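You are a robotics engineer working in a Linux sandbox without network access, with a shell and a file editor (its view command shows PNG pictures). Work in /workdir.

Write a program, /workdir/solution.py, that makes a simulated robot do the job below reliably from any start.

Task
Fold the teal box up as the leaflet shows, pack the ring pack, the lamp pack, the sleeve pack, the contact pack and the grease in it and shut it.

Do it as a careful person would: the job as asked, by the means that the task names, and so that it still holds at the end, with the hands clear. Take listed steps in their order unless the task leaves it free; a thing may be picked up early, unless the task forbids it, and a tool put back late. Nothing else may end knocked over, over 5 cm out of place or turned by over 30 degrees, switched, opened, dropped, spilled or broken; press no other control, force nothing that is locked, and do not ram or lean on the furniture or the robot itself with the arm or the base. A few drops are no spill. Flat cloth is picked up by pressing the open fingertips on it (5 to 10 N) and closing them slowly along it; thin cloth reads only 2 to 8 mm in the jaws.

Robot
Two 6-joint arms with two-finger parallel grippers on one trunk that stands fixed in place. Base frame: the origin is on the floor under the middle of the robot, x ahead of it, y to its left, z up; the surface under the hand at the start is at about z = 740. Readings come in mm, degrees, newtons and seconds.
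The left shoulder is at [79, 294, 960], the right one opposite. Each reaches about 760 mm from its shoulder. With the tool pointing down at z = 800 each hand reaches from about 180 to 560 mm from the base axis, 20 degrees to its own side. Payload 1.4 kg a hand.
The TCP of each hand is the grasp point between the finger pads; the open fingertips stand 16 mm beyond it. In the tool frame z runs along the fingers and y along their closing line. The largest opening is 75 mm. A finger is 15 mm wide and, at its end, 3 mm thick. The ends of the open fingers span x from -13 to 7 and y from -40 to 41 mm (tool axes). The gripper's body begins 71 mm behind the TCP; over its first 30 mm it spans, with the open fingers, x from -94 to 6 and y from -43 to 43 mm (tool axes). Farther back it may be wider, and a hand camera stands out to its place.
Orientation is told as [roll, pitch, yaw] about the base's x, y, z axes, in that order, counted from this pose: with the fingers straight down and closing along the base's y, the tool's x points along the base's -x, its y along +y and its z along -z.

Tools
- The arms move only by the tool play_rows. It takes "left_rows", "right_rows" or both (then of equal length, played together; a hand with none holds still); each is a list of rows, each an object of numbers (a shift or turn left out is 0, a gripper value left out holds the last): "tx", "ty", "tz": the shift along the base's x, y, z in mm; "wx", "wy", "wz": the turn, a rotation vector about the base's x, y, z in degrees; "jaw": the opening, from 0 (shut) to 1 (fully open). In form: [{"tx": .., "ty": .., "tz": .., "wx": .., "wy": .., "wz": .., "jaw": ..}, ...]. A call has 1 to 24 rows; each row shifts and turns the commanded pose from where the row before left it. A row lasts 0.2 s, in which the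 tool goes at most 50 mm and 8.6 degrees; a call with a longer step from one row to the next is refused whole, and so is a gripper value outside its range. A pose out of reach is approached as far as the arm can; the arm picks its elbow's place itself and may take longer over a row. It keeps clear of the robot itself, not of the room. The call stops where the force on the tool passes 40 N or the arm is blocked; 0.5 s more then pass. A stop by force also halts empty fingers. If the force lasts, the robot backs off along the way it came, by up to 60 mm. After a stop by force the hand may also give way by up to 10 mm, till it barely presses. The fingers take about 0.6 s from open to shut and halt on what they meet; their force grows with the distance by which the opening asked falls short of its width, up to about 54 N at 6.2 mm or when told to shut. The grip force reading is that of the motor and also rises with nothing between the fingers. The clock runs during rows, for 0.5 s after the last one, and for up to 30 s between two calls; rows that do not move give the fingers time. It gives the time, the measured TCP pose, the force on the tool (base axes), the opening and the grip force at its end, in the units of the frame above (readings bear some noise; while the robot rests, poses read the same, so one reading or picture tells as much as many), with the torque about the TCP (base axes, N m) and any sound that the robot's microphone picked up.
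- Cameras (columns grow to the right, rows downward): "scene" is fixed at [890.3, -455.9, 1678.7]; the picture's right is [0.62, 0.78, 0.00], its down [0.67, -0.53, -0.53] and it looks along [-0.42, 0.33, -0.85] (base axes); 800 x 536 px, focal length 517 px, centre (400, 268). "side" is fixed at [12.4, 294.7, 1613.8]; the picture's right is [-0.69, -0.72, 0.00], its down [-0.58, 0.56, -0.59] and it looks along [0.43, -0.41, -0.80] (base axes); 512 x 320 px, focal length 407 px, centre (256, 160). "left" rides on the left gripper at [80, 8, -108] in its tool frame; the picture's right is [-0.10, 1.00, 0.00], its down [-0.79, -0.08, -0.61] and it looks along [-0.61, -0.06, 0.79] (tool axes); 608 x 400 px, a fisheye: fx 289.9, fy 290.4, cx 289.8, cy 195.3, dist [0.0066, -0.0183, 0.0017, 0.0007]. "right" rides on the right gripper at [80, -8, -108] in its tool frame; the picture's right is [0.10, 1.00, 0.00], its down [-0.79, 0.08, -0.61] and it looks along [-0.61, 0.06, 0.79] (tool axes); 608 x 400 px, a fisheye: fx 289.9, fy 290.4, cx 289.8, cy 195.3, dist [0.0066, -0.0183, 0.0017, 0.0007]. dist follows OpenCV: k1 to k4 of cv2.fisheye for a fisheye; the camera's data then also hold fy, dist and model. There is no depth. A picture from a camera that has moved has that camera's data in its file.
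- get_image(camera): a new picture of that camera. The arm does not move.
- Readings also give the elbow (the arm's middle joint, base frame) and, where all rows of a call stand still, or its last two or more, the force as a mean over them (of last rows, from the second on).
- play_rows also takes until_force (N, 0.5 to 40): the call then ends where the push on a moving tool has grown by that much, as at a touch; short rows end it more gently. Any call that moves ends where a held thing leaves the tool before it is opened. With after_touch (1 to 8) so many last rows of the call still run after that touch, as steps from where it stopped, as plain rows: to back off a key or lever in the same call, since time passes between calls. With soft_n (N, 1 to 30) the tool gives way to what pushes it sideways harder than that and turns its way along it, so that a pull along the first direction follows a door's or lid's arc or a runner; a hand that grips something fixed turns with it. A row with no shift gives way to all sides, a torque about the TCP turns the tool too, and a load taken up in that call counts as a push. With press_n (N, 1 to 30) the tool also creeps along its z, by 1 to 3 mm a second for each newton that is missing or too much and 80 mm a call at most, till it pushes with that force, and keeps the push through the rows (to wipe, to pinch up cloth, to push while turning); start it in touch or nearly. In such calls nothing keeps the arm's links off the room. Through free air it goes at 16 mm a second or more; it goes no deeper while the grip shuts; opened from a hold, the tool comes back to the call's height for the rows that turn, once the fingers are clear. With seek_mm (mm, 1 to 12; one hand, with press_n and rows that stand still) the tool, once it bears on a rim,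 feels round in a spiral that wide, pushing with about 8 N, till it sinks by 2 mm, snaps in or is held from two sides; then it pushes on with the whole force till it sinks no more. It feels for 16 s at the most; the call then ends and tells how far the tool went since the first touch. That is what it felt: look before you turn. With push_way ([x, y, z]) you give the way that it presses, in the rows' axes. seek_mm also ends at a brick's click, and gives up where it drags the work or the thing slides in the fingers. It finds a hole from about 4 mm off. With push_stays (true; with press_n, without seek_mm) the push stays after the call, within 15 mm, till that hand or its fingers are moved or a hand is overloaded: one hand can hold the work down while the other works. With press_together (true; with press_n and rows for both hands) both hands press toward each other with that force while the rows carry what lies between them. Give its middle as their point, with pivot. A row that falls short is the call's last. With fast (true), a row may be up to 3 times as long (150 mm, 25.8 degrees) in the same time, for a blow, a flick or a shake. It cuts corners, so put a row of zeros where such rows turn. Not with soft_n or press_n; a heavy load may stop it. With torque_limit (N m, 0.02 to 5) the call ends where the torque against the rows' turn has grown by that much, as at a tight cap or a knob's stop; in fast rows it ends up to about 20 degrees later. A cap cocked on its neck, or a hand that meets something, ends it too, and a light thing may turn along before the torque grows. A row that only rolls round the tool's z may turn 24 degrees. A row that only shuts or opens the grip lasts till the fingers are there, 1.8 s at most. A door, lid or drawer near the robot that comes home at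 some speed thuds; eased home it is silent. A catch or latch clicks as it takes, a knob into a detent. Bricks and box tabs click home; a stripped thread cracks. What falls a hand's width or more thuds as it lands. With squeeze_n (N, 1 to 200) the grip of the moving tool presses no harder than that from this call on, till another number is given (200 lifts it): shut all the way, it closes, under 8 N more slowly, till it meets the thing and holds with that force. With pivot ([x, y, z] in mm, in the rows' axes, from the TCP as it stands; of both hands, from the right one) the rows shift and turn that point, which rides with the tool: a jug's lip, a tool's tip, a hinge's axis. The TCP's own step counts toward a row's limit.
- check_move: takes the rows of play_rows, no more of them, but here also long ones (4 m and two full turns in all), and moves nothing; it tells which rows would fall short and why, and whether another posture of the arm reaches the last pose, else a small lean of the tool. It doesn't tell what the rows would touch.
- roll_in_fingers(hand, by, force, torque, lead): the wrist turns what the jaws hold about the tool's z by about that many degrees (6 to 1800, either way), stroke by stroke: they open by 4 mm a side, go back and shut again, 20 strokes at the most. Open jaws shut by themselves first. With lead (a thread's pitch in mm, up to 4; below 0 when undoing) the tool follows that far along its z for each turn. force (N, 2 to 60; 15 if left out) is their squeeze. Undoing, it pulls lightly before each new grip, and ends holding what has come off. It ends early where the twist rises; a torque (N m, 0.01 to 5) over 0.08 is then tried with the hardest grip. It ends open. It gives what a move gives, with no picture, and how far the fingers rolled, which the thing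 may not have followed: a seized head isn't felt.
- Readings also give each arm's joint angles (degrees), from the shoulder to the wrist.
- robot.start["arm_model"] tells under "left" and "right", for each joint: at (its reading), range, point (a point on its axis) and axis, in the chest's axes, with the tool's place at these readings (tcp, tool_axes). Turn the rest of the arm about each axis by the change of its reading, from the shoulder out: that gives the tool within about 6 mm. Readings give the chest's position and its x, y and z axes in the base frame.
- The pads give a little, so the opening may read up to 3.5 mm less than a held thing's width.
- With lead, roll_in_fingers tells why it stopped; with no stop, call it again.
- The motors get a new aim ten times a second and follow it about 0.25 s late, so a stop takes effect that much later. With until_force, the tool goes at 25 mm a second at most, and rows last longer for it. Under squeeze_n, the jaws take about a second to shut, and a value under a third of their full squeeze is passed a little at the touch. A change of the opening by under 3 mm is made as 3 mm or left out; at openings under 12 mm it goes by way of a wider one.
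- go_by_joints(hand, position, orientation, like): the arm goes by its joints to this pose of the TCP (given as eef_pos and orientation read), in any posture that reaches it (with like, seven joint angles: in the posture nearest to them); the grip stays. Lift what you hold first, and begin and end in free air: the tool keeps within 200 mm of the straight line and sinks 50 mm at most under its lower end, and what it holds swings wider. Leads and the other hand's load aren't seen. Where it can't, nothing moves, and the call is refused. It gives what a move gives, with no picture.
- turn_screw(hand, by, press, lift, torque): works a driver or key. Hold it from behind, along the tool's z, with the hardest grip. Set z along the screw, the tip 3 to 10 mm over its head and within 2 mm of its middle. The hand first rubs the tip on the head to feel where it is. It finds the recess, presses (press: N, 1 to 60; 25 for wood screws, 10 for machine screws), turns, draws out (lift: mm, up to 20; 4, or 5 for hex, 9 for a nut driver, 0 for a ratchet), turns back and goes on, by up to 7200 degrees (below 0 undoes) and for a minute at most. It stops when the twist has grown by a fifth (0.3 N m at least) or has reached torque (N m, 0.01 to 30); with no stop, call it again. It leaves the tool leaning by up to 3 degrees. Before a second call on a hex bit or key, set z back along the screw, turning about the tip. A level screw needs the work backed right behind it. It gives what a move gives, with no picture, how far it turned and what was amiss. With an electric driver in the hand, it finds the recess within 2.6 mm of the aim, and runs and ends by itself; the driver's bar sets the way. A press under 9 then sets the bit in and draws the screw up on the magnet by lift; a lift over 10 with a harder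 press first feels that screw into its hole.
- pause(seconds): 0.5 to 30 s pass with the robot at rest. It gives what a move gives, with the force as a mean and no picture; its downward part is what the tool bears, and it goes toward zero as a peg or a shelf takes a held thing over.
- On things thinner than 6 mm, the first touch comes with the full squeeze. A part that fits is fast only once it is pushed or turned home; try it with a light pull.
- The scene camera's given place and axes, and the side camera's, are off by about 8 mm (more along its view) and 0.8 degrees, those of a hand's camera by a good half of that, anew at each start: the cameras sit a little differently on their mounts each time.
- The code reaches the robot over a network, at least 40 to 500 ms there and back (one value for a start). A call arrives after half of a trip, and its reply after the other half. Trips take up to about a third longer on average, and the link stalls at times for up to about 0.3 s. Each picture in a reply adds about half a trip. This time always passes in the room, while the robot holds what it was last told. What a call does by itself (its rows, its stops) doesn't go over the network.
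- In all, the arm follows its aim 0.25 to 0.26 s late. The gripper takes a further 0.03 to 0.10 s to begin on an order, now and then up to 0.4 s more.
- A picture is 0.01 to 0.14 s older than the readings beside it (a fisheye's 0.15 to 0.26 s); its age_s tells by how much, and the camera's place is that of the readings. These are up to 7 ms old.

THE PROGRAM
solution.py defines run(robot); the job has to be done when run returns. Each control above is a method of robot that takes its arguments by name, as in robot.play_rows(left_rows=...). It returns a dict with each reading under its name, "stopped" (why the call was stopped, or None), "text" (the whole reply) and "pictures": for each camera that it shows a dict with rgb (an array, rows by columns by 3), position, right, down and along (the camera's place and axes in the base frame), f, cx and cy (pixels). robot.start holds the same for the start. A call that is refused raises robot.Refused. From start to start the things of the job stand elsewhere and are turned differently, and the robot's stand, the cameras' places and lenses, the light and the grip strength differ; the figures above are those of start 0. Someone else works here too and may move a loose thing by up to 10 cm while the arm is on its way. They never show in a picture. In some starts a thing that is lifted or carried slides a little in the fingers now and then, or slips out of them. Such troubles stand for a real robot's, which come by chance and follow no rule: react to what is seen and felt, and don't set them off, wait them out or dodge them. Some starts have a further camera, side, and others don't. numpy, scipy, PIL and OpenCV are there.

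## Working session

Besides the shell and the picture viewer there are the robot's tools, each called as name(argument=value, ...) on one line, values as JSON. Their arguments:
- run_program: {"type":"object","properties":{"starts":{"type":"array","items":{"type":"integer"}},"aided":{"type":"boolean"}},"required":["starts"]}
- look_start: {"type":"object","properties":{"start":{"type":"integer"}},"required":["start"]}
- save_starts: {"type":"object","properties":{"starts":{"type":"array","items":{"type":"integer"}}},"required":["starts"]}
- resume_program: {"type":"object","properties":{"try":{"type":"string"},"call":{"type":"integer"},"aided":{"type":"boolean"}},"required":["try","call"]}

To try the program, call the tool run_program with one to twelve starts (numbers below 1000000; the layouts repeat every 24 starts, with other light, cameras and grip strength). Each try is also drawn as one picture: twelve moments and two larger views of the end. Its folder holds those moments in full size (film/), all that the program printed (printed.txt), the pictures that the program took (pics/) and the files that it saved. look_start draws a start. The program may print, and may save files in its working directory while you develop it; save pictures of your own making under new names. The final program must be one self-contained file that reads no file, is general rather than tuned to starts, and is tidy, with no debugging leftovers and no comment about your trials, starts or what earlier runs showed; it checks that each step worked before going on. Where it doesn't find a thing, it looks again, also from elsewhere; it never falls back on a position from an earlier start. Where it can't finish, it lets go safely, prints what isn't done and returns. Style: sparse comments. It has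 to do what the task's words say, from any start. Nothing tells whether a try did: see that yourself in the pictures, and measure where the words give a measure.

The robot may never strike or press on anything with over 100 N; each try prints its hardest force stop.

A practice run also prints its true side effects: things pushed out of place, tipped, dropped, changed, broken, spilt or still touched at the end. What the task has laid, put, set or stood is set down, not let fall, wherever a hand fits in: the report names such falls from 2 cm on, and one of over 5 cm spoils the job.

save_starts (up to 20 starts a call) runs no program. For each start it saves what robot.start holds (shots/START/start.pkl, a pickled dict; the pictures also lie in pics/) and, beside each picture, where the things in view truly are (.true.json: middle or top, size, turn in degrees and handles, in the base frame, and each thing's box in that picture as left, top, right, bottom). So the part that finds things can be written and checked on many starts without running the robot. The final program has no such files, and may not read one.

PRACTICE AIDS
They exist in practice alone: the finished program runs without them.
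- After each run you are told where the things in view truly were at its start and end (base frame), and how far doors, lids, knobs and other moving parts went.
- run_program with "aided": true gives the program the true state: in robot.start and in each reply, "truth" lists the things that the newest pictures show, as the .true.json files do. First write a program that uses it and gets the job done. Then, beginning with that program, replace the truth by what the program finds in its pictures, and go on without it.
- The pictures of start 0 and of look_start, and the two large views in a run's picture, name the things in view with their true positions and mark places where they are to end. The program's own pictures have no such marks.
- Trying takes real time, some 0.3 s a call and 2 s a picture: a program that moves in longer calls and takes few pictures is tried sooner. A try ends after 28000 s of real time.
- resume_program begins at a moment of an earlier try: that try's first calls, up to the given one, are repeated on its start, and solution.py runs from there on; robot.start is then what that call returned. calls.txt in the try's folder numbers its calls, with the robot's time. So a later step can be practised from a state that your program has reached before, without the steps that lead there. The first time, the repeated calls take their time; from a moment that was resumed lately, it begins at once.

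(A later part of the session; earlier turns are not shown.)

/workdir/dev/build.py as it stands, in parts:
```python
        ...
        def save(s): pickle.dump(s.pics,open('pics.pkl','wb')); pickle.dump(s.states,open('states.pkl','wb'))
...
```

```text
truly, at the start (base frame, mm): teal box middle [510.0, -198.0, 741.0], turned 171.0 degrees; ring pack middle [358.0, 11.0, 750.0], turned 146.0 degrees; teal box inside top [510.0, -199.0, 743.0], turned 171.0 degrees; lamp pack middle [629.0, 75.0, 751.0], turned 150.0 degrees; sleeve pack middle [364.0, 187.0, 750.0], turned 18.0 degrees; contact pack middle [528.0, 150.0, 749.0], turned 20.0 degrees; grease middle [388.0, 98.0, 750.0], turned -79.0 degrees; green patch plug middle [440.0, 333.0, 745.0], turned -78.0 degrees; green patch lead middle [323.0, 367.0, 743.0]; teal box right front ear middle [403.0, -66.0, 741.0], turned to -0.0 degrees (shut 90.0, open 0.0); teal box right side middle [384.0, -177.0, 741.0], turned to 0.0 degrees (shut 90.0, open 0.0); teal box inner wall middle [539.0, -28.0, 741.0], turned to -0.0 degrees (shut 90.0, open 0.0); green patch plug middle [417.0, 445.0, 745.0], turned -78.0 degrees; teal box right back ear middle [366.0, -288.0, 741.0], turned to 0.0 degrees (shut 90.0, open 0.0); teal box wall top middle [534.0, -57.0, 741.0], turned to -0.0 degrees (shut 90.0, open 0.0); teal box front wall middle [529.0, -86.0, 741.0], turned to -0.0 degrees (shut 90.0, open 0.0)
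truly, at the end (base frame, mm): teal box middle [412.0, -25.0, 741.0], turned -151.0 degrees; ring pack middle [472.0, -30.0, 753.0], turned 120.0 degrees; teal box inside top [413.0, -26.0, 743.0], turned -151.0 degrees; lamp pack middle [399.0, 1.0, 754.0], turned 120.0 degrees; sleeve pack middle [445.0, 34.0, 753.0], turned -60.0 degrees; contact pack middle [346.0, -22.0, 752.0], turned -60.0 degrees; grease middle [394.0, -83.0, 754.0], turned 86.0 degrees; green patch lead middle [323.0, 367.0, 743.0]; green patch plug middle [440.0, 333.0, 745.0], turned -78.0 degrees; green patch plug middle [417.0, 445.0, 745.0], turned -78.0 degrees; blue patch plug middle [410.0, 490.0, 746.0], turned -78.0 degrees; teal box wall top middle [371.0, 48.0, 795.0], turned to 80.7 degrees (shut 90.0, open 0.0); teal box left front ear middle [434.0, 83.0, 768.0], turned to 89.6 degrees (shut 90.0, open 0.0); blue patch lead middle [290.0, 524.0, 743.0]; teal box front wall middle [369.0, 51.0, 768.0], turned to 89.5 degrees (shut 90.0, open 0.0); teal box inner wall middle [373.0, 45.0, 770.0], turned to 98.4 degrees (shut 90.0, open 0.0)
truly, parts that move: teal box right front ear turns from 90 (shut) to 0 (open) degrees: -0 at the start, -28.4 to 138.3 on the way, 89.6 at the end; teal box right side turns from 90 (shut) to 0 (open) degrees: 0 at the start, -0.5 to 148.3 on the way, 89.6 at the end; teal box inner wall turns from 90 (shut) to 0 (open) degrees: -0 at the start, -0 to 109.6 on the way, 98.4 at the end; teal box right back ear turns from 90 (shut) to 0 (open) degrees: 0 at the start, -27.9 to 172 on the way, 93.9 at the end; teal box wall top turns from 90 (shut) to 0 (open) degrees: -0 at the start, -0.2 to 97.9 on the way, 80.7 at the end; teal box front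 wall turns from 90 (shut) to 0 (open) degrees: -0 at the start, -0.7 to 90.6 on the way, 89.5 at the end; teal box right lid wing turns from 90 (shut) to 0 (open) degrees: 0 at the start, 0 to 172 on the way, 98 at the end; teal box back wall turns from 90 (shut) to 0 (open) degrees: -0 at the start, -8.5 to 89.7 on the way, 89.7 at the end

start 412: the program ran to its end; ended at 796 s after 401 calls; force stops 0; side effects: none; picture: runs/085_start412/film.png
truly, at the start (base frame, mm): teal box middle [544.0, -224.0, 741.0], turned 170.0 degrees; ring pack middle [470.0, 199.0, 750.0], turned -7.0 degrees; teal box inside top [544.0, -226.0, 743.0], turned 170.0 degrees; lamp pack middle [321.0, 186.0, 751.0], turned -155.0 degrees; sleeve pack middle [352.0, 17.0, 750.0], turned -120.0 degrees; contact pack middle [481.0, 57.0, 749.0], turned 138.0 degrees; grease middle [588.0, 247.0, 750.0], turned 46.0 degrees; blue patch lead middle [290.0, 524.0, 743.0]; teal box right side middle [418.0, -201.0, 741.0], turned to 0.0 degrees (shut 90.0, open 0.0); teal box right front ear middle [438.0, -90.0, 741.0], turned to -0.0 degrees (shut 90.0, open 0.0); green patch lead middle [323.0, 367.0, 743.0]; blue patch plug middle [410.0, 490.0, 746.0], turned -78.0 degrees; green patch plug middle [417.0, 445.0, 745.0], turned -78.0 degrees; blue patch plug middle [387.0, 602.0, 746.0], turned -78.0 degrees; teal box right back ear middle [398.0, -312.0, 741.0], turned to 0.0 degrees (shut 90.0, open 0.0); purple patch plug middle [376.0, 647.0, 746.0], turned -78.0 degrees
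truly, at the end (base frame, mm): teal box middle [413.0, -27.0, 741.0], turned -151.0 degrees; ring pack middle [474.0, -37.0, 753.0], turned -61.0 degrees; teal box inside top [414.0, -29.0, 743.0], turned -151.0 degrees; lamp pack middle [394.0, 2.0, 754.0], turned 121.0 degrees; sleeve pack middle [446.0, 29.0, 753.0], turned 120.0 degrees; contact pack middle [347.0, -29.0, 752.0], turned 120.0 degrees; grease middle [394.0, -91.0, 754.0], turned 6.0 degrees; green patch lead middle [323.0, 367.0, 743.0]; green patch plug middle [440.0, 333.0, 745.0], turned -78.0 degrees; green patch plug middle [417.0, 445.0, 745.0], turned -78.0 degrees; blue patch plug middle [410.0, 490.0, 746.0], turned -78.0 degrees; teal box wall top middle [372.0, 45.0, 795.0], turned to 84.0 degrees (shut 90.0, open 0.0); teal box left front ear middle [435.0, 81.0, 768.0], turned to 89.6 degrees (shut 90.0, open 0.0); teal box front wall middle [371.0, 48.0, 768.0], turned to 89.5 degrees (shut 90.0, open 0.0); blue patch lead middle [290.0, 524.0, 743.0]; teal box inner wall middle [374.0, 42.0, 769.0], turned to 95.2 degrees (shut 90.0, open 0.0)
truly, parts that move: teal box right side turns from 90 (shut) to 0 (open) degrees: 0 at the start, 0 to 145.5 on the way, 89.6 at the end; teal box right front ear turns from 90 (shut) to 0 (open) degrees: -0 at the start, -21.6 to 139.8 on the way, 89.6 at the end; teal box right back ear turns from 90 (shut) to 0 (open) degrees: 0 at the start, -20.2 to 172 on the way, 94.2 at the end; teal box right lid wing turns from 90 (shut) to 0 (open) degrees: 0 at the start, 0 to 172 on the way, 100.9 at the end; teal box back wall turns from 90 (shut) to 0 (open) degrees: -0 at the start, -6.6 to 90.6 on the way, 89.9 at the end; teal box lid turns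 from 90 (shut) to 0 (open) degrees: 0 at the start, 0 to 92.7 on the way, 92.7 at the end; teal box lid flap turns from 90 (shut) to 0 (open) degrees: 0 at the start, 0 to 133.3 on the way, 87.1 at the end; teal box inner wall turns from 90 (shut) to 0 (open) degrees: -0 at the start, -0 to 109.5 on the way, 95.2 at the end

start 413: the program ran to its end; ended at 754 s after 414 calls; force stops 0; side effects: none; picture: runs/085_start413/film.png
truly, at the start (base frame, mm): teal box middle [546.0, -212.0, 741.0], turned 166.0 degrees; ring pack middle [459.0, 217.0, 750.0], turned -58.0 degrees; teal box inside top [545.0, -214.0, 743.0], turned 166.0 degrees; lamp pack middle [565.0, 241.0, 751.0], turned -107.0 degrees; sleeve pack middle [346.0, 141.0, 750.0], turned -54.0 degrees; contact pack middle [511.0, 88.0, 749.0], turned 32.0 degrees; grease middle [326.0, 63.0, 750.0], turned 128.0 degrees; teal box right side middle [421.0, -182.0, 741.0], turned to 0.0 degrees (shut 90.0, open 0.0); teal box right front ear middle [448.0, -72.0, 741.0], turned to -0.0 degrees (shut 90.0, open 0.0); teal box right back ear middle [395.0, -291.0, 741.0], turned to 0.0 degrees (shut 90.0, open 0.0); green patch lead middle [287.0, 332.0, 743.0]; green patch plug middle [405.0, 298.0, 745.0], turned -78.0 degrees; teal box front wall middle [572.0, -102.0, 741.0], turned to -0.0 degrees (shut 90.0, open 0.0); teal box right lid wing middle [378.0, -403.0, 741.0], turned to 0.0 degrees (shut 90.0, open 0.0); teal box back wall middle [519.0, -322.0, 741.0], turned to -0.0 degrees (shut 90.0, open 0.0); green patch plug middle [382.0, 410.0, 745.0], turned -78.0 degrees
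truly, at the end (base frame, mm): teal box middle [404.0, -32.0, 741.0], turned -151.0 degrees; ring pack middle [464.0, -41.0, 753.0], turned -61.0 degrees; teal box inside top [405.0, -33.0, 743.0], turned -151.0 degrees; lamp pack middle [388.0, -6.0, 754.0], turned 118.0 degrees; sleeve pack middle [435.0, 28.0, 753.0], turned -60.0 degrees; contact pack middle [339.0, -35.0, 752.0], turned -60.0 degrees; grease middle [385.0, -88.0, 754.0], turned -149.0 degrees; green patch lead middle [287.0, 332.0, 743.0]; green patch plug middle [405.0, 298.0, 745.0], turned -78.0 degrees; green patch plug middle [382.0, 410.0, 745.0], turned -78.0 degrees; blue patch plug middle [374.0, 455.0, 746.0], turned -78.0 degrees; blue patch lead middle [255.0, 489.0, 743.0]; teal box wall top middle [364.0, 42.0, 795.0], turned to 85.3 degrees (shut 90.0, open 0.0); teal box left front ear middle [427.0, 76.0, 768.0], turned to 89.6 degrees (shut 90.0, open 0.0); teal box front wall middle [362.0, 44.0, 768.0], turned to 89.5 degrees (shut 90.0, open 0.0); teal box inner wall middle [366.0, 38.0, 769.0], turned to 93.9 degrees (shut 90.0, open 0.0)
truly, parts that move: teal box right side turns from 90 (shut) to 0 (open) degrees: 0 at the start, -0.1 to 145.3 on the way, 89.6 at the end; teal box right front ear turns from 90 (shut) to 0 (open) degrees: -0 at the start, -21.7 to 138.5 on the way, 89.6 at the end; teal box right back ear turns from 90 (shut) to 0 (open) degrees: 0 at the start, -20.3 to 172 on the way, 91.3 at the end; teal box front wall turns from 90 (shut) to 0 (open) degrees: -0 at the start, -0.2 to 90.6 on the way, 89.5 at the end; teal box right lid wing turns from 90 (shut) to 0 (open) degrees: 0 at the start, 0 to 171.8 on the way, 97 at the end; teal box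 back wall turns from 90 (shut) to 0 (open) degrees: -0 at the start, -2.8 to 87.3 on the way, 87.3 at the end; teal box lid turns from 90 (shut) to 0 (open) degrees: 0 at the start, -1.9 to 93.5 on the way, 93.5 at the end; teal box lid flap turns from 90 (shut) to 0 (open) degrees: 0 at the start, 0 to 132.2 on the way, 86.3 at the end

start 414: the program ran to its end; ended at 822 s after 452 calls; force stops 0; side effects: none; picture: runs/085_start414/film.png
truly, at the start (base frame, mm): teal box middle [528.0, -286.0, 741.0], turned 162.0 degrees; ring pack middle [369.0, -65.0, 750.0], turned 51.0 degrees; teal box inside top [528.0, -287.0, 743.0], turned 162.0 degrees; lamp pack middle [593.0, -9.0, 751.0], turned -178.0 degrees; sleeve pack middle [512.0, 82.0, 750.0], turned -125.0 degrees; contact pack middle [311.0, 108.0, 749.0], turned 90.0 degrees; grease middle [466.0, -10.0, 750.0], turned 24.0 degrees; teal box right side middle [406.0, -246.0, 741.0], turned to 0.0 degrees (shut 90.0, open 0.0); teal box right back ear middle [372.0, -354.0, 741.0], turned to 0.0 degrees (shut 90.0, open 0.0); green patch lead middle [323.0, 226.0, 743.0]; green patch plug middle [440.0, 192.0, 745.0], turned -78.0 degrees; teal box right front ear middle [441.0, -139.0, 741.0], turned to -0.0 degrees (shut 90.0, open 0.0); teal box right lid wing middle [348.0, -463.0, 741.0], turned to 0.0 degrees (shut 90.0, open 0.0); green patch plug middle [417.0, 303.0, 745.0], turned -78.0 degrees; teal box back wall middle [494.0, -393.0, 741.0], turned to -0.0 degrees (shut 90.0, open 0.0); blue patch plug middle [410.0, 349.0, 746.0], turned -78.0 degrees
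truly, at the end (base frame, mm): teal box middle [419.0, -28.0, 741.0], turned -148.0 degrees; ring pack middle [481.0, -34.0, 753.0], turned -57.0 degrees; lamp pack middle [404.0, -4.0, 754.0], turned 122.0 degrees; sleeve pack middle [452.0, 30.0, 753.0], turned 124.0 degrees; green patch lead middle [323.0, 226.0, 743.0]; green patch plug middle [417.0, 303.0, 745.0], turned -78.0 degrees; blue patch plug middle [410.0, 349.0, 746.0], turned -78.0 degrees; blue patch lead middle [290.0, 383.0, 743.0]; green patch plug middle [440.0, 192.0, 745.0], turned -78.0 degrees; blue patch plug middle [387.0, 461.0, 746.0], turned -78.0 degrees; purple patch plug middle [376.0, 505.0, 746.0], turned -78.0 degrees; teal box left front ear middle [435.0, 81.0, 768.0], turned to 89.6 degrees (shut 90.0, open 0.0); teal box wall top middle [374.0, 43.0, 795.0], turned to 85.5 degrees (shut 90.0, open 0.0); teal box front wall middle [373.0, 45.0, 768.0], turned to 89.5 degrees (shut 90.0, open 0.0); teal box inner wall middle [376.0, 39.0, 769.0], turned to 93.7 degrees (shut 90.0, open 0.0); teal box lid flap middle [379.0, 36.0, 771.0], turned to 87.3 degrees (shut 90.0, open 0.0)
truly, parts that move: teal box right side turns from 90 (shut) to 0 (open) degrees: 0 at the start, 0 to 147.9 on the way, 89.7 at the end; teal box right back ear turns from 90 (shut) to 0 (open) degrees: 0 at the start, -27.2 to 172 on the way, 93.7 at the end; teal box right front ear turns from 90 (shut) to 0 (open) degrees: -0 at the start, -27.8 to 138.2 on the way, 89.6 at the end; teal box right lid wing turns from 90 (shut) to 0 (open) degrees: 0 at the start, 0 to 172 on the way, 99.2 at the end; teal box back wall turns from 90 (shut) to 0 (open) degrees: -0 at the start, -7.6 to 90.6 on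 the way, 90.5 at the end; teal box lid turns from 90 (shut) to 0 (open) degrees: 0 at the start, -2.6 to 92.5 on the way, 92.5 at the end; teal box lid flap turns from 90 (shut) to 0 (open) degrees: 0 at the start, 0 to 133.1 on the way, 87.3 at the end; teal box left back ear turns from 90 (shut) to 0 (open) degrees: 0 at the start, -3.2 to 172 on the way, 93.4 at the end

start 415: the program ran to its end; ended at 736 s after 384 calls; force stops 0; side effects: none; picture: runs/085_start415/film.png
truly, at the start (base frame, mm): teal box middle [504.0, -145.0, 741.0], turned 171.0 degrees; ring pack middle [630.0, 179.0, 750.0], turned 137.0 degrees; teal box inside top [504.0, -147.0, 743.0], turned 171.0 degrees; lamp pack middle [548.0, 314.0, 751.0], turned -74.0 degrees; sleeve pack middle [408.0, 271.0, 750.0], turned -46.0 degrees; contact pack middle [353.0, 197.0, 749.0], turned -17.0 degrees; grease middle [313.0, 89.0, 750.0], turned -116.0 degrees; teal box right side middle [377.0, -125.0, 741.0], turned to 0.0 degrees (shut 90.0, open 0.0); teal box right front ear middle [395.0, -14.0, 741.0], turned to -0.0 degrees (shut 90.0, open 0.0); teal box right back ear middle [360.0, -237.0, 741.0], turned to 0.0 degrees (shut 90.0, open 0.0); green patch plug middle [405.0, 369.0, 745.0], turned -78.0 degrees; green patch lead middle [287.0, 403.0, 743.0]; teal box front wall middle [521.0, -33.0, 741.0], turned to -0.0 degrees (shut 90.0, open 0.0); teal box wall top middle [526.0, -3.0, 741.0], turned to -0.0 degrees (shut 90.0, open 0.0); teal box inner wall middle [531.0, 26.0, 741.0], turned to -0.0 degrees (shut 90.0, open 0.0); teal box back wall middle [487.0, -257.0, 741.0], turned to -0.0 degrees (shut 90.0, open 0.0)
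truly, at the end (base frame, mm): teal box middle [415.0, -25.0, 741.0], turned -148.0 degrees; ring pack middle [479.0, -30.0, 753.0], turned 123.0 degrees; lamp pack middle [397.0, 2.0, 754.0], turned 123.0 degrees; sleeve pack middle [445.0, 34.0, 753.0], turned -57.0 degrees; contact pack middle [351.0, -31.0, 752.0], turned -57.0 degrees; grease middle [399.0, -85.0, 754.0], turned 51.0 degrees; green patch plug middle [405.0, 369.0, 745.0], turned -78.0 degrees; green patch lead middle [287.0, 403.0, 743.0]; green patch plug middle [382.0, 480.0, 745.0], turned -78.0 degrees; teal box left front ear middle [432.0, 84.0, 768.0], turned to 89.6 degrees (shut 90.0, open 0.0); teal box wall top middle [371.0, 46.0, 795.0], turned to 82.4 degrees (shut 90.0, open 0.0); teal box front wall middle [369.0, 48.0, 768.0], turned to 89.5 degrees (shut 90.0, open 0.0); teal box inner wall middle [373.0, 42.0, 769.0], turned to 96.8 degrees (shut 90.0, open 0.0); teal box lid flap middle [375.0, 39.0, 772.0], turned to 87.6 degrees (shut 90.0, open 0.0); blue patch lead middle [255.0, 559.0, 743.0]; teal box right back ear middle [397.0, -133.0, 768.0], turned to 92.0 degrees (shut 90.0, open 0.0)
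truly, parts that move: teal box right side turns from 90 (shut) to 0 (open) degrees: 0 at the start, 0 to 145.7 on the way, 89.7 at the end; teal box right front ear turns from 90 (shut) to 0 (open) degrees: -0 at the start, -21.9 to 140.7 on the way, 89.6 at the end; teal box right back ear turns from 90 (shut) to 0 (open) degrees: 0 at the start, -20.6 to 172 on the way, 92 at the end; teal box front wall turns from 90 (shut) to 0 (open) degrees: -0 at the start, -0.2 to 90.5 on the way, 89.5 at the end; teal box wall top turns from 90 (shut) to 0 (open) degrees: -0 at the start, -0.2 to 97.5 on the way, 82.4 at the end; teal box inner wall turns from 90 (shut) to 0 (open) degrees: -0 at the start, -0 to 109.6 on the way, 96.8 at the end; teal box back wall turns from 90 (shut) to 0 (open) degrees: -0 at the start, -2.9 to 90.6 on the way, 90.6 at the end; teal box right lid wing turns from 90 (shut) to 0 (open) degrees: 0 at the start, 0 to 172 on the way, 99.7 at the end

start 416: the program ran to its end; ended at 828 s after 396 calls; force stops 0; side effects: none; picture: runs/085_start416/film.png
truly, at the start (base frame, mm): teal box middle [505.0, 21.0, 741.0], turned 161.0 degrees; ring pack middle [612.0, 309.0, 750.0], turned -54.0 degrees; teal box inside top [505.0, 19.0, 743.0], turned 161.0 degrees; lamp pack middle [536.0, 373.0, 751.0], turned -38.0 degrees; sleeve pack middle [393.0, 244.0, 750.0], turned -137.0 degrees; contact pack middle [462.0, 310.0, 749.0], turned 155.0 degrees; grease middle [301.0, 219.0, 750.0], turned -89.0 degrees; teal box right back ear middle [347.0, -43.0, 741.0], turned to 0.0 degrees (shut 90.0, open 0.0); teal box right side middle [384.0, 63.0, 741.0], turned to 0.0 degrees (shut 90.0, open 0.0);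 teal box right lid wing middle [320.0, -152.0, 741.0], turned to 0.0 degrees (shut 90.0, open 0.0); green patch lead middle [287.0, 473.0, 743.0]; teal box back wall middle [468.0, -86.0, 741.0], turned to -0.0 degrees (shut 90.0, open 0.0); green patch plug middle [405.0, 439.0, 745.0], turned -78.0 degrees; teal box right front ear middle [422.0, 169.0, 741.0], turned to -0.0 degrees (shut 90.0, open 0.0); teal box lid middle [432.0, -188.0, 741.0], turned to 0.0 degrees (shut 90.0, open 0.0); green patch plug middle [382.0, 551.0, 745.0], turned -78.0 degrees
truly, at the end (base frame, mm): teal box middle [415.0, -25.0, 741.0], turned -150.0 degrees; ring pack middle [472.0, -30.0, 753.0], turned -64.0 degrees; teal box inside top [416.0, -27.0, 743.0], turned -150.0 degrees; lamp pack middle [397.0, -1.0, 754.0], turned -59.0 degrees; contact pack middle [348.0, -28.0, 752.0], turned 121.0 degrees; green patch plug middle [405.0, 439.0, 745.0], turned -78.0 degrees; green patch lead middle [287.0, 473.0, 743.0]; teal box wall top middle [373.0, 47.0, 795.0], turned to 85.5 degrees (shut 90.0, open 0.0); teal box left front ear middle [436.0, 83.0, 768.0], turned to 89.6 degrees (shut 90.0, open 0.0); teal box front wall middle [372.0, 50.0, 768.0], turned to 89.5 degrees (shut 90.0, open 0.0); teal box inner wall middle [375.0, 44.0, 769.0], turned to 93.7 degrees (shut 90.0, open 0.0); teal box lid flap middle [377.0, 40.0, 770.0], turned to 87.0 degrees (shut 90.0, open 0.0); green patch plug middle [382.0, 551.0, 745.0], turned -78.0 degrees; teal box right front ear middle [310.0, 11.0, 768.0], turned to 89.6 degrees (shut 90.0, open 0.0); teal box right back ear middle [392.0, -132.0, 768.0], turned to 92.7 degrees (shut 90.0, open 0.0); blue patch plug middle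 [374.0, 596.0, 746.0], turned -78.0 degrees
truly, parts that move: teal box right back ear turns from 90 (shut) to 0 (open) degrees: 0 at the start, -26.2 to 172 on the way, 92.7 at the end; teal box right side turns from 90 (shut) to 0 (open) degrees: 0 at the start, -0.1 to 147.6 on the way, 89.7 at the end; teal box right lid wing turns from 90 (shut) to 0 (open) degrees: 0 at the start, 0 to 172 on the way, 99.1 at the end; teal box back wall turns from 90 (shut) to 0 (open) degrees: -0 at the start, -2.6 to 87.4 on the way, 87.4 at the end; teal box right front ear turns from 90 (shut) to 0 (open) degrees: -0 at the start, -27.2 to 140.7 on the way, 89.6 at the end; teal box lid turns from 90 (shut) to 0 (open) degrees: 0 at the start, -2.2 to 92.8 on the way, 92.8 at the end; teal box lid flap turns from 90 (shut) to 0 (open) degrees: 0 at the start, 0 to 133.2 on the way, 87 at the end; teal box left lid wing turns from 90 (shut) to 0 (open) degrees: 0 at the start, 0 to 172 on the way, 98.6 at the end

start 417: the program ran to its end; ended at 702 s after 389 calls; force stops 0; side effects: none; picture: runs/085_start417/film.png
truly, at the start (base frame, mm): teal box middle [460.0, -162.0, 741.0], turned 168.0 degrees; ring pack middle [521.0, 155.0, 750.0], turned 33.0 degrees; teal box inside top [459.0, -164.0, 743.0], turned 168.0 degrees; lamp pack middle [466.0, 255.0, 751.0], turned -99.0 degrees; sleeve pack middle [315.0, 63.0, 750.0], turned -1.0 degrees; contact pack middle [351.0, 165.0, 749.0], turned -94.0 degrees; grease middle [385.0, 310.0, 750.0], turned 112.0 degrees; teal box right side middle [334.0, -136.0, 741.0], turned to 0.0 degrees (shut 90.0, open 0.0); teal box right front ear middle [357.0, -26.0, 741.0], turned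 to -0.0 degrees (shut 90.0, open 0.0); green patch plug middle [369.0, 404.0, 745.0], turned -78.0 degrees; teal box right back ear middle [312.0, -246.0, 741.0], turned to 0.0 degrees (shut 90.0, open 0.0); teal box inner wall middle [495.0, 7.0, 741.0], turned to -0.0 degrees (shut 90.0, open 0.0); teal box front wall middle [483.0, -51.0, 741.0], turned to -0.0 degrees (shut 90.0, open 0.0); green patch lead middle [252.0, 438.0, 743.0]; teal box wall top middle [489.0, -22.0, 741.0], turned to -0.0 degrees (shut 90.0, open 0.0); teal box back wall middle [437.0, -273.0, 741.0], turned to -0.0 degrees (shut 90.0, open 0.0)
truly, at the end (base frame, mm): teal box middle [404.0, -29.0, 741.0], turned -150.0 degrees; ring pack middle [468.0, -37.0, 753.0], turned -60.0 degrees; lamp pack middle [390.0, -4.0, 754.0], turned 119.0 degrees; sleeve pack middle [437.0, 31.0, 753.0], turned -60.0 degrees; contact pack middle [339.0, -26.0, 752.0], turned 119.0 degrees; grease middle [388.0, -86.0, 754.0], turned 131.0 degrees; green patch plug middle [369.0, 404.0, 745.0], turned -78.0 degrees; green patch lead middle [252.0, 438.0, 743.0]; green patch plug middle [346.0, 516.0, 745.0], turned -78.0 degrees; teal box left front ear middle [426.0, 80.0, 768.0], turned to 89.6 degrees (shut 90.0, open 0.0); teal box wall top middle [363.0, 44.0, 795.0], turned to 82.9 degrees (shut 90.0, open 0.0); teal box front wall middle [361.0, 47.0, 768.0], turned to 89.5 degrees (shut 90.0, open 0.0); teal box inner wall middle [365.0, 41.0, 769.0], turned to 96.3 degrees (shut 90.0, open 0.0); teal box lid flap middle [367.0, 37.0, 772.0], turned to 87.4 degrees (shut 90.0, open 0.0); blue patch plug middle [339.0, 561.0, 746.0], turned -78.0 degrees; teal box right back ear middle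 [381.0, -136.0, 768.0], turned to 91.7 degrees (shut 90.0, open 0.0)
truly, parts that move: teal box right side turns from 90 (shut) to 0 (open) degrees: 0 at the start, -0.3 to 148.5 on the way, 89.7 at the end; teal box right front ear turns from 90 (shut) to 0 (open) degrees: -0 at the start, -28.9 to 137.2 on the way, 89.6 at the end; teal box right back ear turns from 90 (shut) to 0 (open) degrees: 0 at the start, -28.2 to 172 on the way, 91.7 at the end; teal box inner wall turns from 90 (shut) to 0 (open) degrees: -0 at the start, -0 to 109.6 on the way, 96.3 at the end; teal box front wall turns from 90 (shut) to 0 (open) degrees: -0 at the start, -0.2 to 90.6 on the way, 89.5 at the end; teal box wall top turns from 90 (shut) to 0 (open) degrees: -0 at the start, -0.2 to 98.3 on the way, 82.9 at the end; teal box back wall turns from 90 (shut) to 0 (open) degrees: -0 at the start, -2.6 to 90.6 on the way, 90.4 at the end; teal box right lid wing turns from 90 (shut) to 0 (open) degrees: 0 at the start, 0 to 172 on the way, 98 at the end

start 418: the program ran to its end; ended at 743 s after 399 calls; force stops 0; side effects: none; picture: runs/085_start418/film.png
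truly, at the start (base frame, mm): teal box middle [486.0, -191.0, 741.0], turned -171.0 degrees; ring pack middle [522.0, 178.0, 750.0], turned -64.0 degrees; teal box inside top [487.0, -193.0, 743.0], turned -171.0 degrees; lamp pack middle [417.0, 151.0, 751.0], turned 20.0 degrees; sleeve pack middle [271.0, -4.0, 750.0], turned 23.0 degrees; contact pack middle [343.0, 77.0, 749.0], turned -116.0 degrees; grease middle [240.0, 95.0, 750.0], turned -71.0 degrees; teal box right front ear middle [343.0, -99.0, 741.0], turned to -0.0 degrees (shut 90.0, open 0.0); teal box right side middle [360.0, -210.0, 741.0], turned to 0.0 degrees (shut 90.0, open 0.0); teal box front wall middle [469.0, -79.0, 741.0], turned to -0.0 degrees (shut 90.0, open 0.0); teal box wall top middle [465.0, -49.0, 741.0], turned to -0.0 degrees (shut 90.0, open 0.0); teal box inner wall middle [461.0, -20.0, 741.0], turned to -0.0 degrees (shut 90.0, open 0.0); teal box right back ear middle [376.0, -321.0, 741.0], turned to 0.0 degrees (shut 90.0, open 0.0); green patch plug middle [369.0, 333.0, 745.0], turned -78.0 degrees; green patch lead middle [252.0, 367.0, 743.0]; teal box back wall middle [503.0, -303.0, 741.0], turned to -0.0 degrees (shut 90.0, open 0.0)
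truly, at the end (base frame, mm): teal box middle [408.0, -31.0, 741.0], turned -152.0 degrees; ring pack middle [468.0, -39.0, 753.0], turned -61.0 degrees; lamp pack middle [391.0, -6.0, 754.0], turned -62.0 degrees; sleeve pack middle [441.0, 25.0, 753.0], turned 118.0 degrees; contact pack middle [341.0, -32.0, 752.0], turned 118.0 degrees; grease middle [385.0, -87.0, 754.0], turned -51.0 degrees; green patch plug middle [369.0, 333.0, 745.0], turned -78.0 degrees; green patch lead middle [252.0, 367.0, 743.0]; green patch plug middle [346.0, 445.0, 745.0], turned -78.0 degrees; teal box wall top middle [369.0, 43.0, 795.0], turned to 83.3 degrees (shut 90.0, open 0.0); teal box left front ear middle [433.0, 77.0, 768.0], turned to 89.6 degrees (shut 90.0, open 0.0); teal box front wall middle [367.0, 45.0, 768.0], turned to 89.5 degrees (shut 90.0, open 0.0); teal box inner wall middle [371.0, 39.0, 769.0], turned to 95.8 degrees (shut 90.0, open 0.0); teal box lid flap middle [373.0, 35.0, 769.0], turned to 86.6 degrees (shut 90.0, open 0.0); blue patch lead middle [220.0, 524.0, 743.0]; teal box right back ear middle [384.0, -138.0, 768.0], turned to 91.2 degrees (shut 90.0, open 0.0)
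truly, parts that move: teal box right front ear turns from 90 (shut) to 0 (open) degrees: -0 at the start, -27.8 to 140.4 on the way, 89.6 at the end; teal box right side turns from 90 (shut) to 0 (open) degrees: 0 at the start, -0.1 to 148 on the way, 89.6 at the end; teal box front wall turns from 90 (shut) to 0 (open) degrees: -0 at the start, -0.2 to 90.5 on the way, 89.5 at the end; teal box wall top turns from 90 (shut) to 0 (open) degrees: -0 at the start, -0.2 to 97.3 on the way, 83.3 at the end; teal box inner wall turns from 90 (shut) to 0 (open) degrees: -0 at the start, -0 to 109.7 on the way, 95.8 at the end; teal box right back ear turns from 90 (shut) to 0 (open) degrees: 0 at the start, -27 to 172 on the way, 91.2 at the end; teal box back wall turns from 90 (shut) to 0 (open) degrees: -0 at the start, -8.2 to 90.6 on the way, 89.5 at the end; teal box right lid wing turns from 90 (shut) to 0 (open) degrees: 0 at the start, 0 to 172 on the way, 99.1 at the end

start 419: the program ran to its end; ended at 843 s after 438 calls; force stops 0; side effects: none; picture: runs/085_start419/film.png
truly, at the start (base frame, mm): teal box middle [504.0, -308.0, 741.0], turned -163.0 degrees; ring pack middle [553.0, -11.0, 750.0], turned -147.0 degrees; teal box inside top [504.0, -310.0, 743.0], turned -163.0 degrees; lamp pack middle [378.0, -38.0, 751.0], turned 123.0 degrees; sleeve pack middle [326.0, -107.0, 750.0], turned 137.0 degrees; contact pack middle [335.0, 88.0, 749.0], turned 24.0 degrees; grease middle [475.0, 40.0, 750.0], turned 5.0 degrees; blue patch plug middle [351.0, 496.0, 746.0], turned -78.0 degrees; teal box right front ear middle [348.0, -237.0, 741.0], turned to -0.0 degrees (shut 90.0, open 0.0); purple patch plug middle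 [341.0, 541.0, 746.0], turned -78.0 degrees; blue patch plug middle [374.0, 384.0, 746.0], turned -78.0 degrees; blue patch lead middle [255.0, 418.0, 743.0]; green patch plug middle [382.0, 339.0, 745.0], turned -78.0 degrees; teal box right side middle [381.0, -345.0, 741.0], turned to 0.0 degrees (shut 90.0, open 0.0); teal box wall top middle [462.0, -171.0, 741.0], turned to -0.0 degrees (shut 90.0, open 0.0); teal box front wall middle [471.0, -200.0, 741.0], turned to -0.0 degrees (shut 90.0, open 0.0)
truly, at the end (base frame, mm): teal box middle [417.0, -30.0, 741.0], turned -148.0 degrees; ring pack middle [481.0, -36.0, 753.0], turned 128.0 degrees; teal box inside top [418.0, -31.0, 743.0], turned -148.0 degrees; lamp pack middle [401.0, -6.0, 754.0], turned 123.0 degrees; sleeve pack middle [447.0, 29.0, 753.0], turned 123.0 degrees; contact pack middle [351.0, -32.0, 752.0], turned -57.0 degrees; grease middle [400.0, -88.0, 754.0], turned 84.0 degrees; green patch plug middle [382.0, 339.0, 745.0], turned -78.0 degrees; green patch lead middle [287.0, 261.0, 743.0]; blue patch plug middle [374.0, 384.0, 746.0], turned -78.0 degrees; green patch plug middle [405.0, 227.0, 745.0], turned -78.0 degrees; blue patch lead middle [255.0, 418.0, 743.0]; blue patch plug middle [351.0, 496.0, 746.0], turned -78.0 degrees; teal box left front ear middle [434.0, 79.0, 768.0], turned to 89.6 degrees (shut 90.0, open 0.0); teal box wall top middle [373.0, 41.0, 795.0], turned to 83.7 degrees (shut 90.0, open 0.0); teal box front wall middle [371.0, 44.0, 768.0], turned to 89.5 degrees (shut 90.0, open 0.0)
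truly, parts that move: teal box right front ear turns from 90 (shut) to 0 (open) degrees: -0 at the start, -26.5 to 141.1 on the way, 89.6 at the end; teal box right side turns from 90 (shut) to 0 (open) degrees: 0 at the start, 0 to 147.5 on the way, 89.7 at the end; teal box wall top turns from 90 (shut) to 0 (open) degrees: -0 at the start, -0.2 to 98 on the way, 83.7 at the end; teal box front wall turns from 90 (shut) to 0 (open) degrees: -0 at the start, -0.1 to 90.6 on the way, 89.5 at the end; teal box right back ear turns from 90 (shut) to 0 (open) degrees: 0 at the start, -26.2 to 172 on the way, 94.3 at the end; teal box right lid wing turns from 90 (shut) to 0 (open) degrees: 0 at the start, 0 to 172 on the way, 98.2 at the end; teal box back wall turns from 90 (shut) to 0 (open) degrees: -0 at the start, -8 to 90.2 on the way, 90 at the end; teal box lid turns from 90 (shut) to 0 (open) degrees: 0 at the start, -1.4 to 92.9 on the way, 92.9 at the end
```

```bash
cd /workdir; cmp solution.py keep/solution085.py && echo same; for d in runs/085_*; do echo "-- $d: $(cat $d/printed.txt | tr '\n' '|' | cut -c1-400)"; done; ls runs/085_start408 runs/085_start408/film; tail -3 runs/085_start408/calls.txt; grep -c "left the tool" runs/085_*/calls.txt; ls dev | tr '\n' ' '
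```

```text
same
-- runs/085_start408: 
-- runs/085_start409: 
-- runs/085_start410: 
-- runs/085_start411: 
-- runs/085_start412: 
-- runs/085_start413: 
-- runs/085_start414: 
-- runs/085_start415: 
-- runs/085_start416: 
-- runs/085_start417: 
-- runs/085_start418: 
-- runs/085_start419: 
runs/085_start408:
calls.txt
film
film.png
pics
printed.txt
solution.py

runs/085_start408/film:
00_0s.png
01_28s.png
02_70s.png
03_93s.png
04_138s.png
05_173s.png
06_249s.png
07_318s.png
08_442s.png
09_546s.png
10_720s.png
11_798s.png
423 795.4 s play_rows
424 795.5 s get_image
425 797.8 s play_rows
runs/085_start408/calls.txt:0
runs/085_start409/calls.txt:0
runs/085_start410/calls.txt:0
runs/085_start411/calls.txt:0
runs/085_start412/calls.txt:0
runs/085_start413/calls.txt:0
runs/085_start414/calls.txt:0
runs/085_start415/calls.txt:0
runs/085_start416/calls.txt:0
runs/085_start417/calls.txt:0
runs/085_start418/calls.txt:0
runs/085_start419/calls.txt:0
__pycache__ aik.py b1.py brief.py build.py cache cal.pkl cal.py cal2.py cal3.py cal4.py calib.py clash.py col.py e084.py e085.py e1.py e15.py e2.py e3.py e4.py ed.py ev.py exp.py flat.py geom.py jumps.py kin.py lay.py laystat.py m.py mont.py p17.py p18.py p_.py pl.py r1.py reach.py rect.npy rect.py retries.py rig.py rig2.py s1.py s2.py s3.py s4.py s5.py s6.py scan.py st10.py st11.py stiff.py stub.py sum.sh sw.py t.py t2.py t3.py t4.py t5.py top.py top2.py util.py v1.py v2.py v3.py v4.py v6.py x.py 
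```

View /workdir/runs/085_start409/film.png

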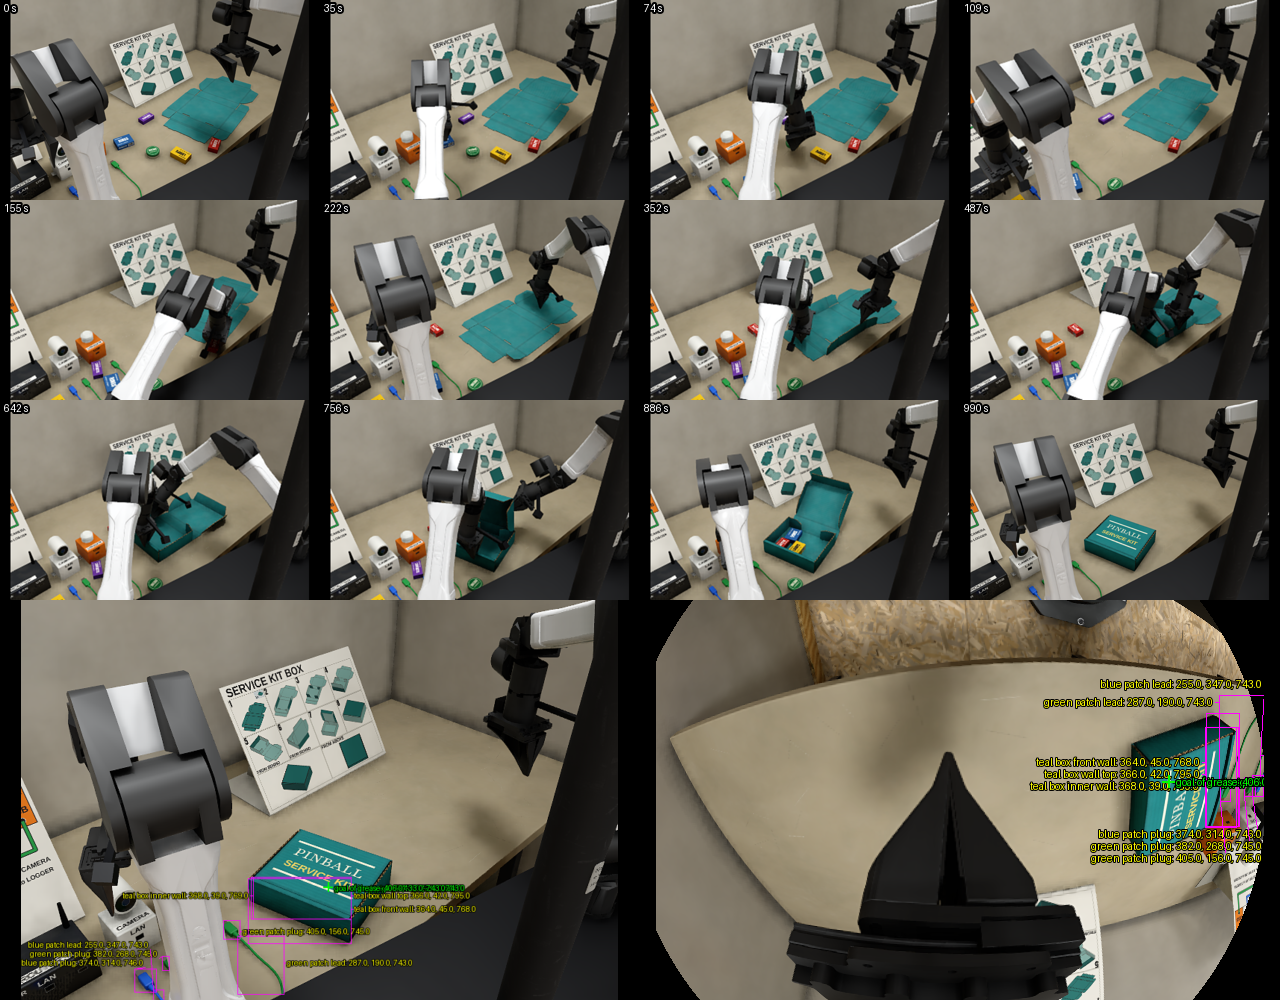

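```bash
cd /workdir; ls runs/085_start414/pics | tail -14; python3 - <<'E'
from PIL import Image
import glob
print(Image.open(sorted(glob.glob('runs/085_start414/film/*'))[-1]).size)
E
cat > dev/ends.py <<'E'
import glob,sys
from PIL import Image,ImageDraw
ds=sorted(glob.glob(f'/workdir/runs/{sys.argv[1]}_*'))
def sheet(get,size,name):
    S=Image.new('RGB',(size[0]*4,size[1]*((len(ds)+3)//4)))
    for i,d in enumerate(ds):
        im=get(d).convert('RGB').resize(size,Image.LANCZOS); ImageDraw.Draw(im).text((4,4),d[-3:],fill='yellow'); S.paste(im,(i%4*size[0],i//4*size[1]))
    S.save('/workdir/view/'+name)
def left(d,k): return Image.open(sorted(glob.glob(d+'/pics/*left.png'))[k])
sheet(lambda d:left(d,-1),(400,263),'shut.png')
sheet(lambda d:left(d,-3),(400,263),'packed.png')
def film(d):
    im=Image.open(sorted(glob.glob(d+'/film/*'))[-1]); w,h=im.size; return im.crop((w*.15,h*.25,w*.85,h*.95))
sheet(film,(400,268),'ends.png')
E
python3 dev/ends.py 085
```

```text
459_left.json
459_left.png
461_left.json
461_left.png
464_left.json
464_left.png
475_left.json
475_left.png
478_left.json
478_left.png
501_left.json
501_left.png
503_left.json
503_left.png
(640, 400)
```

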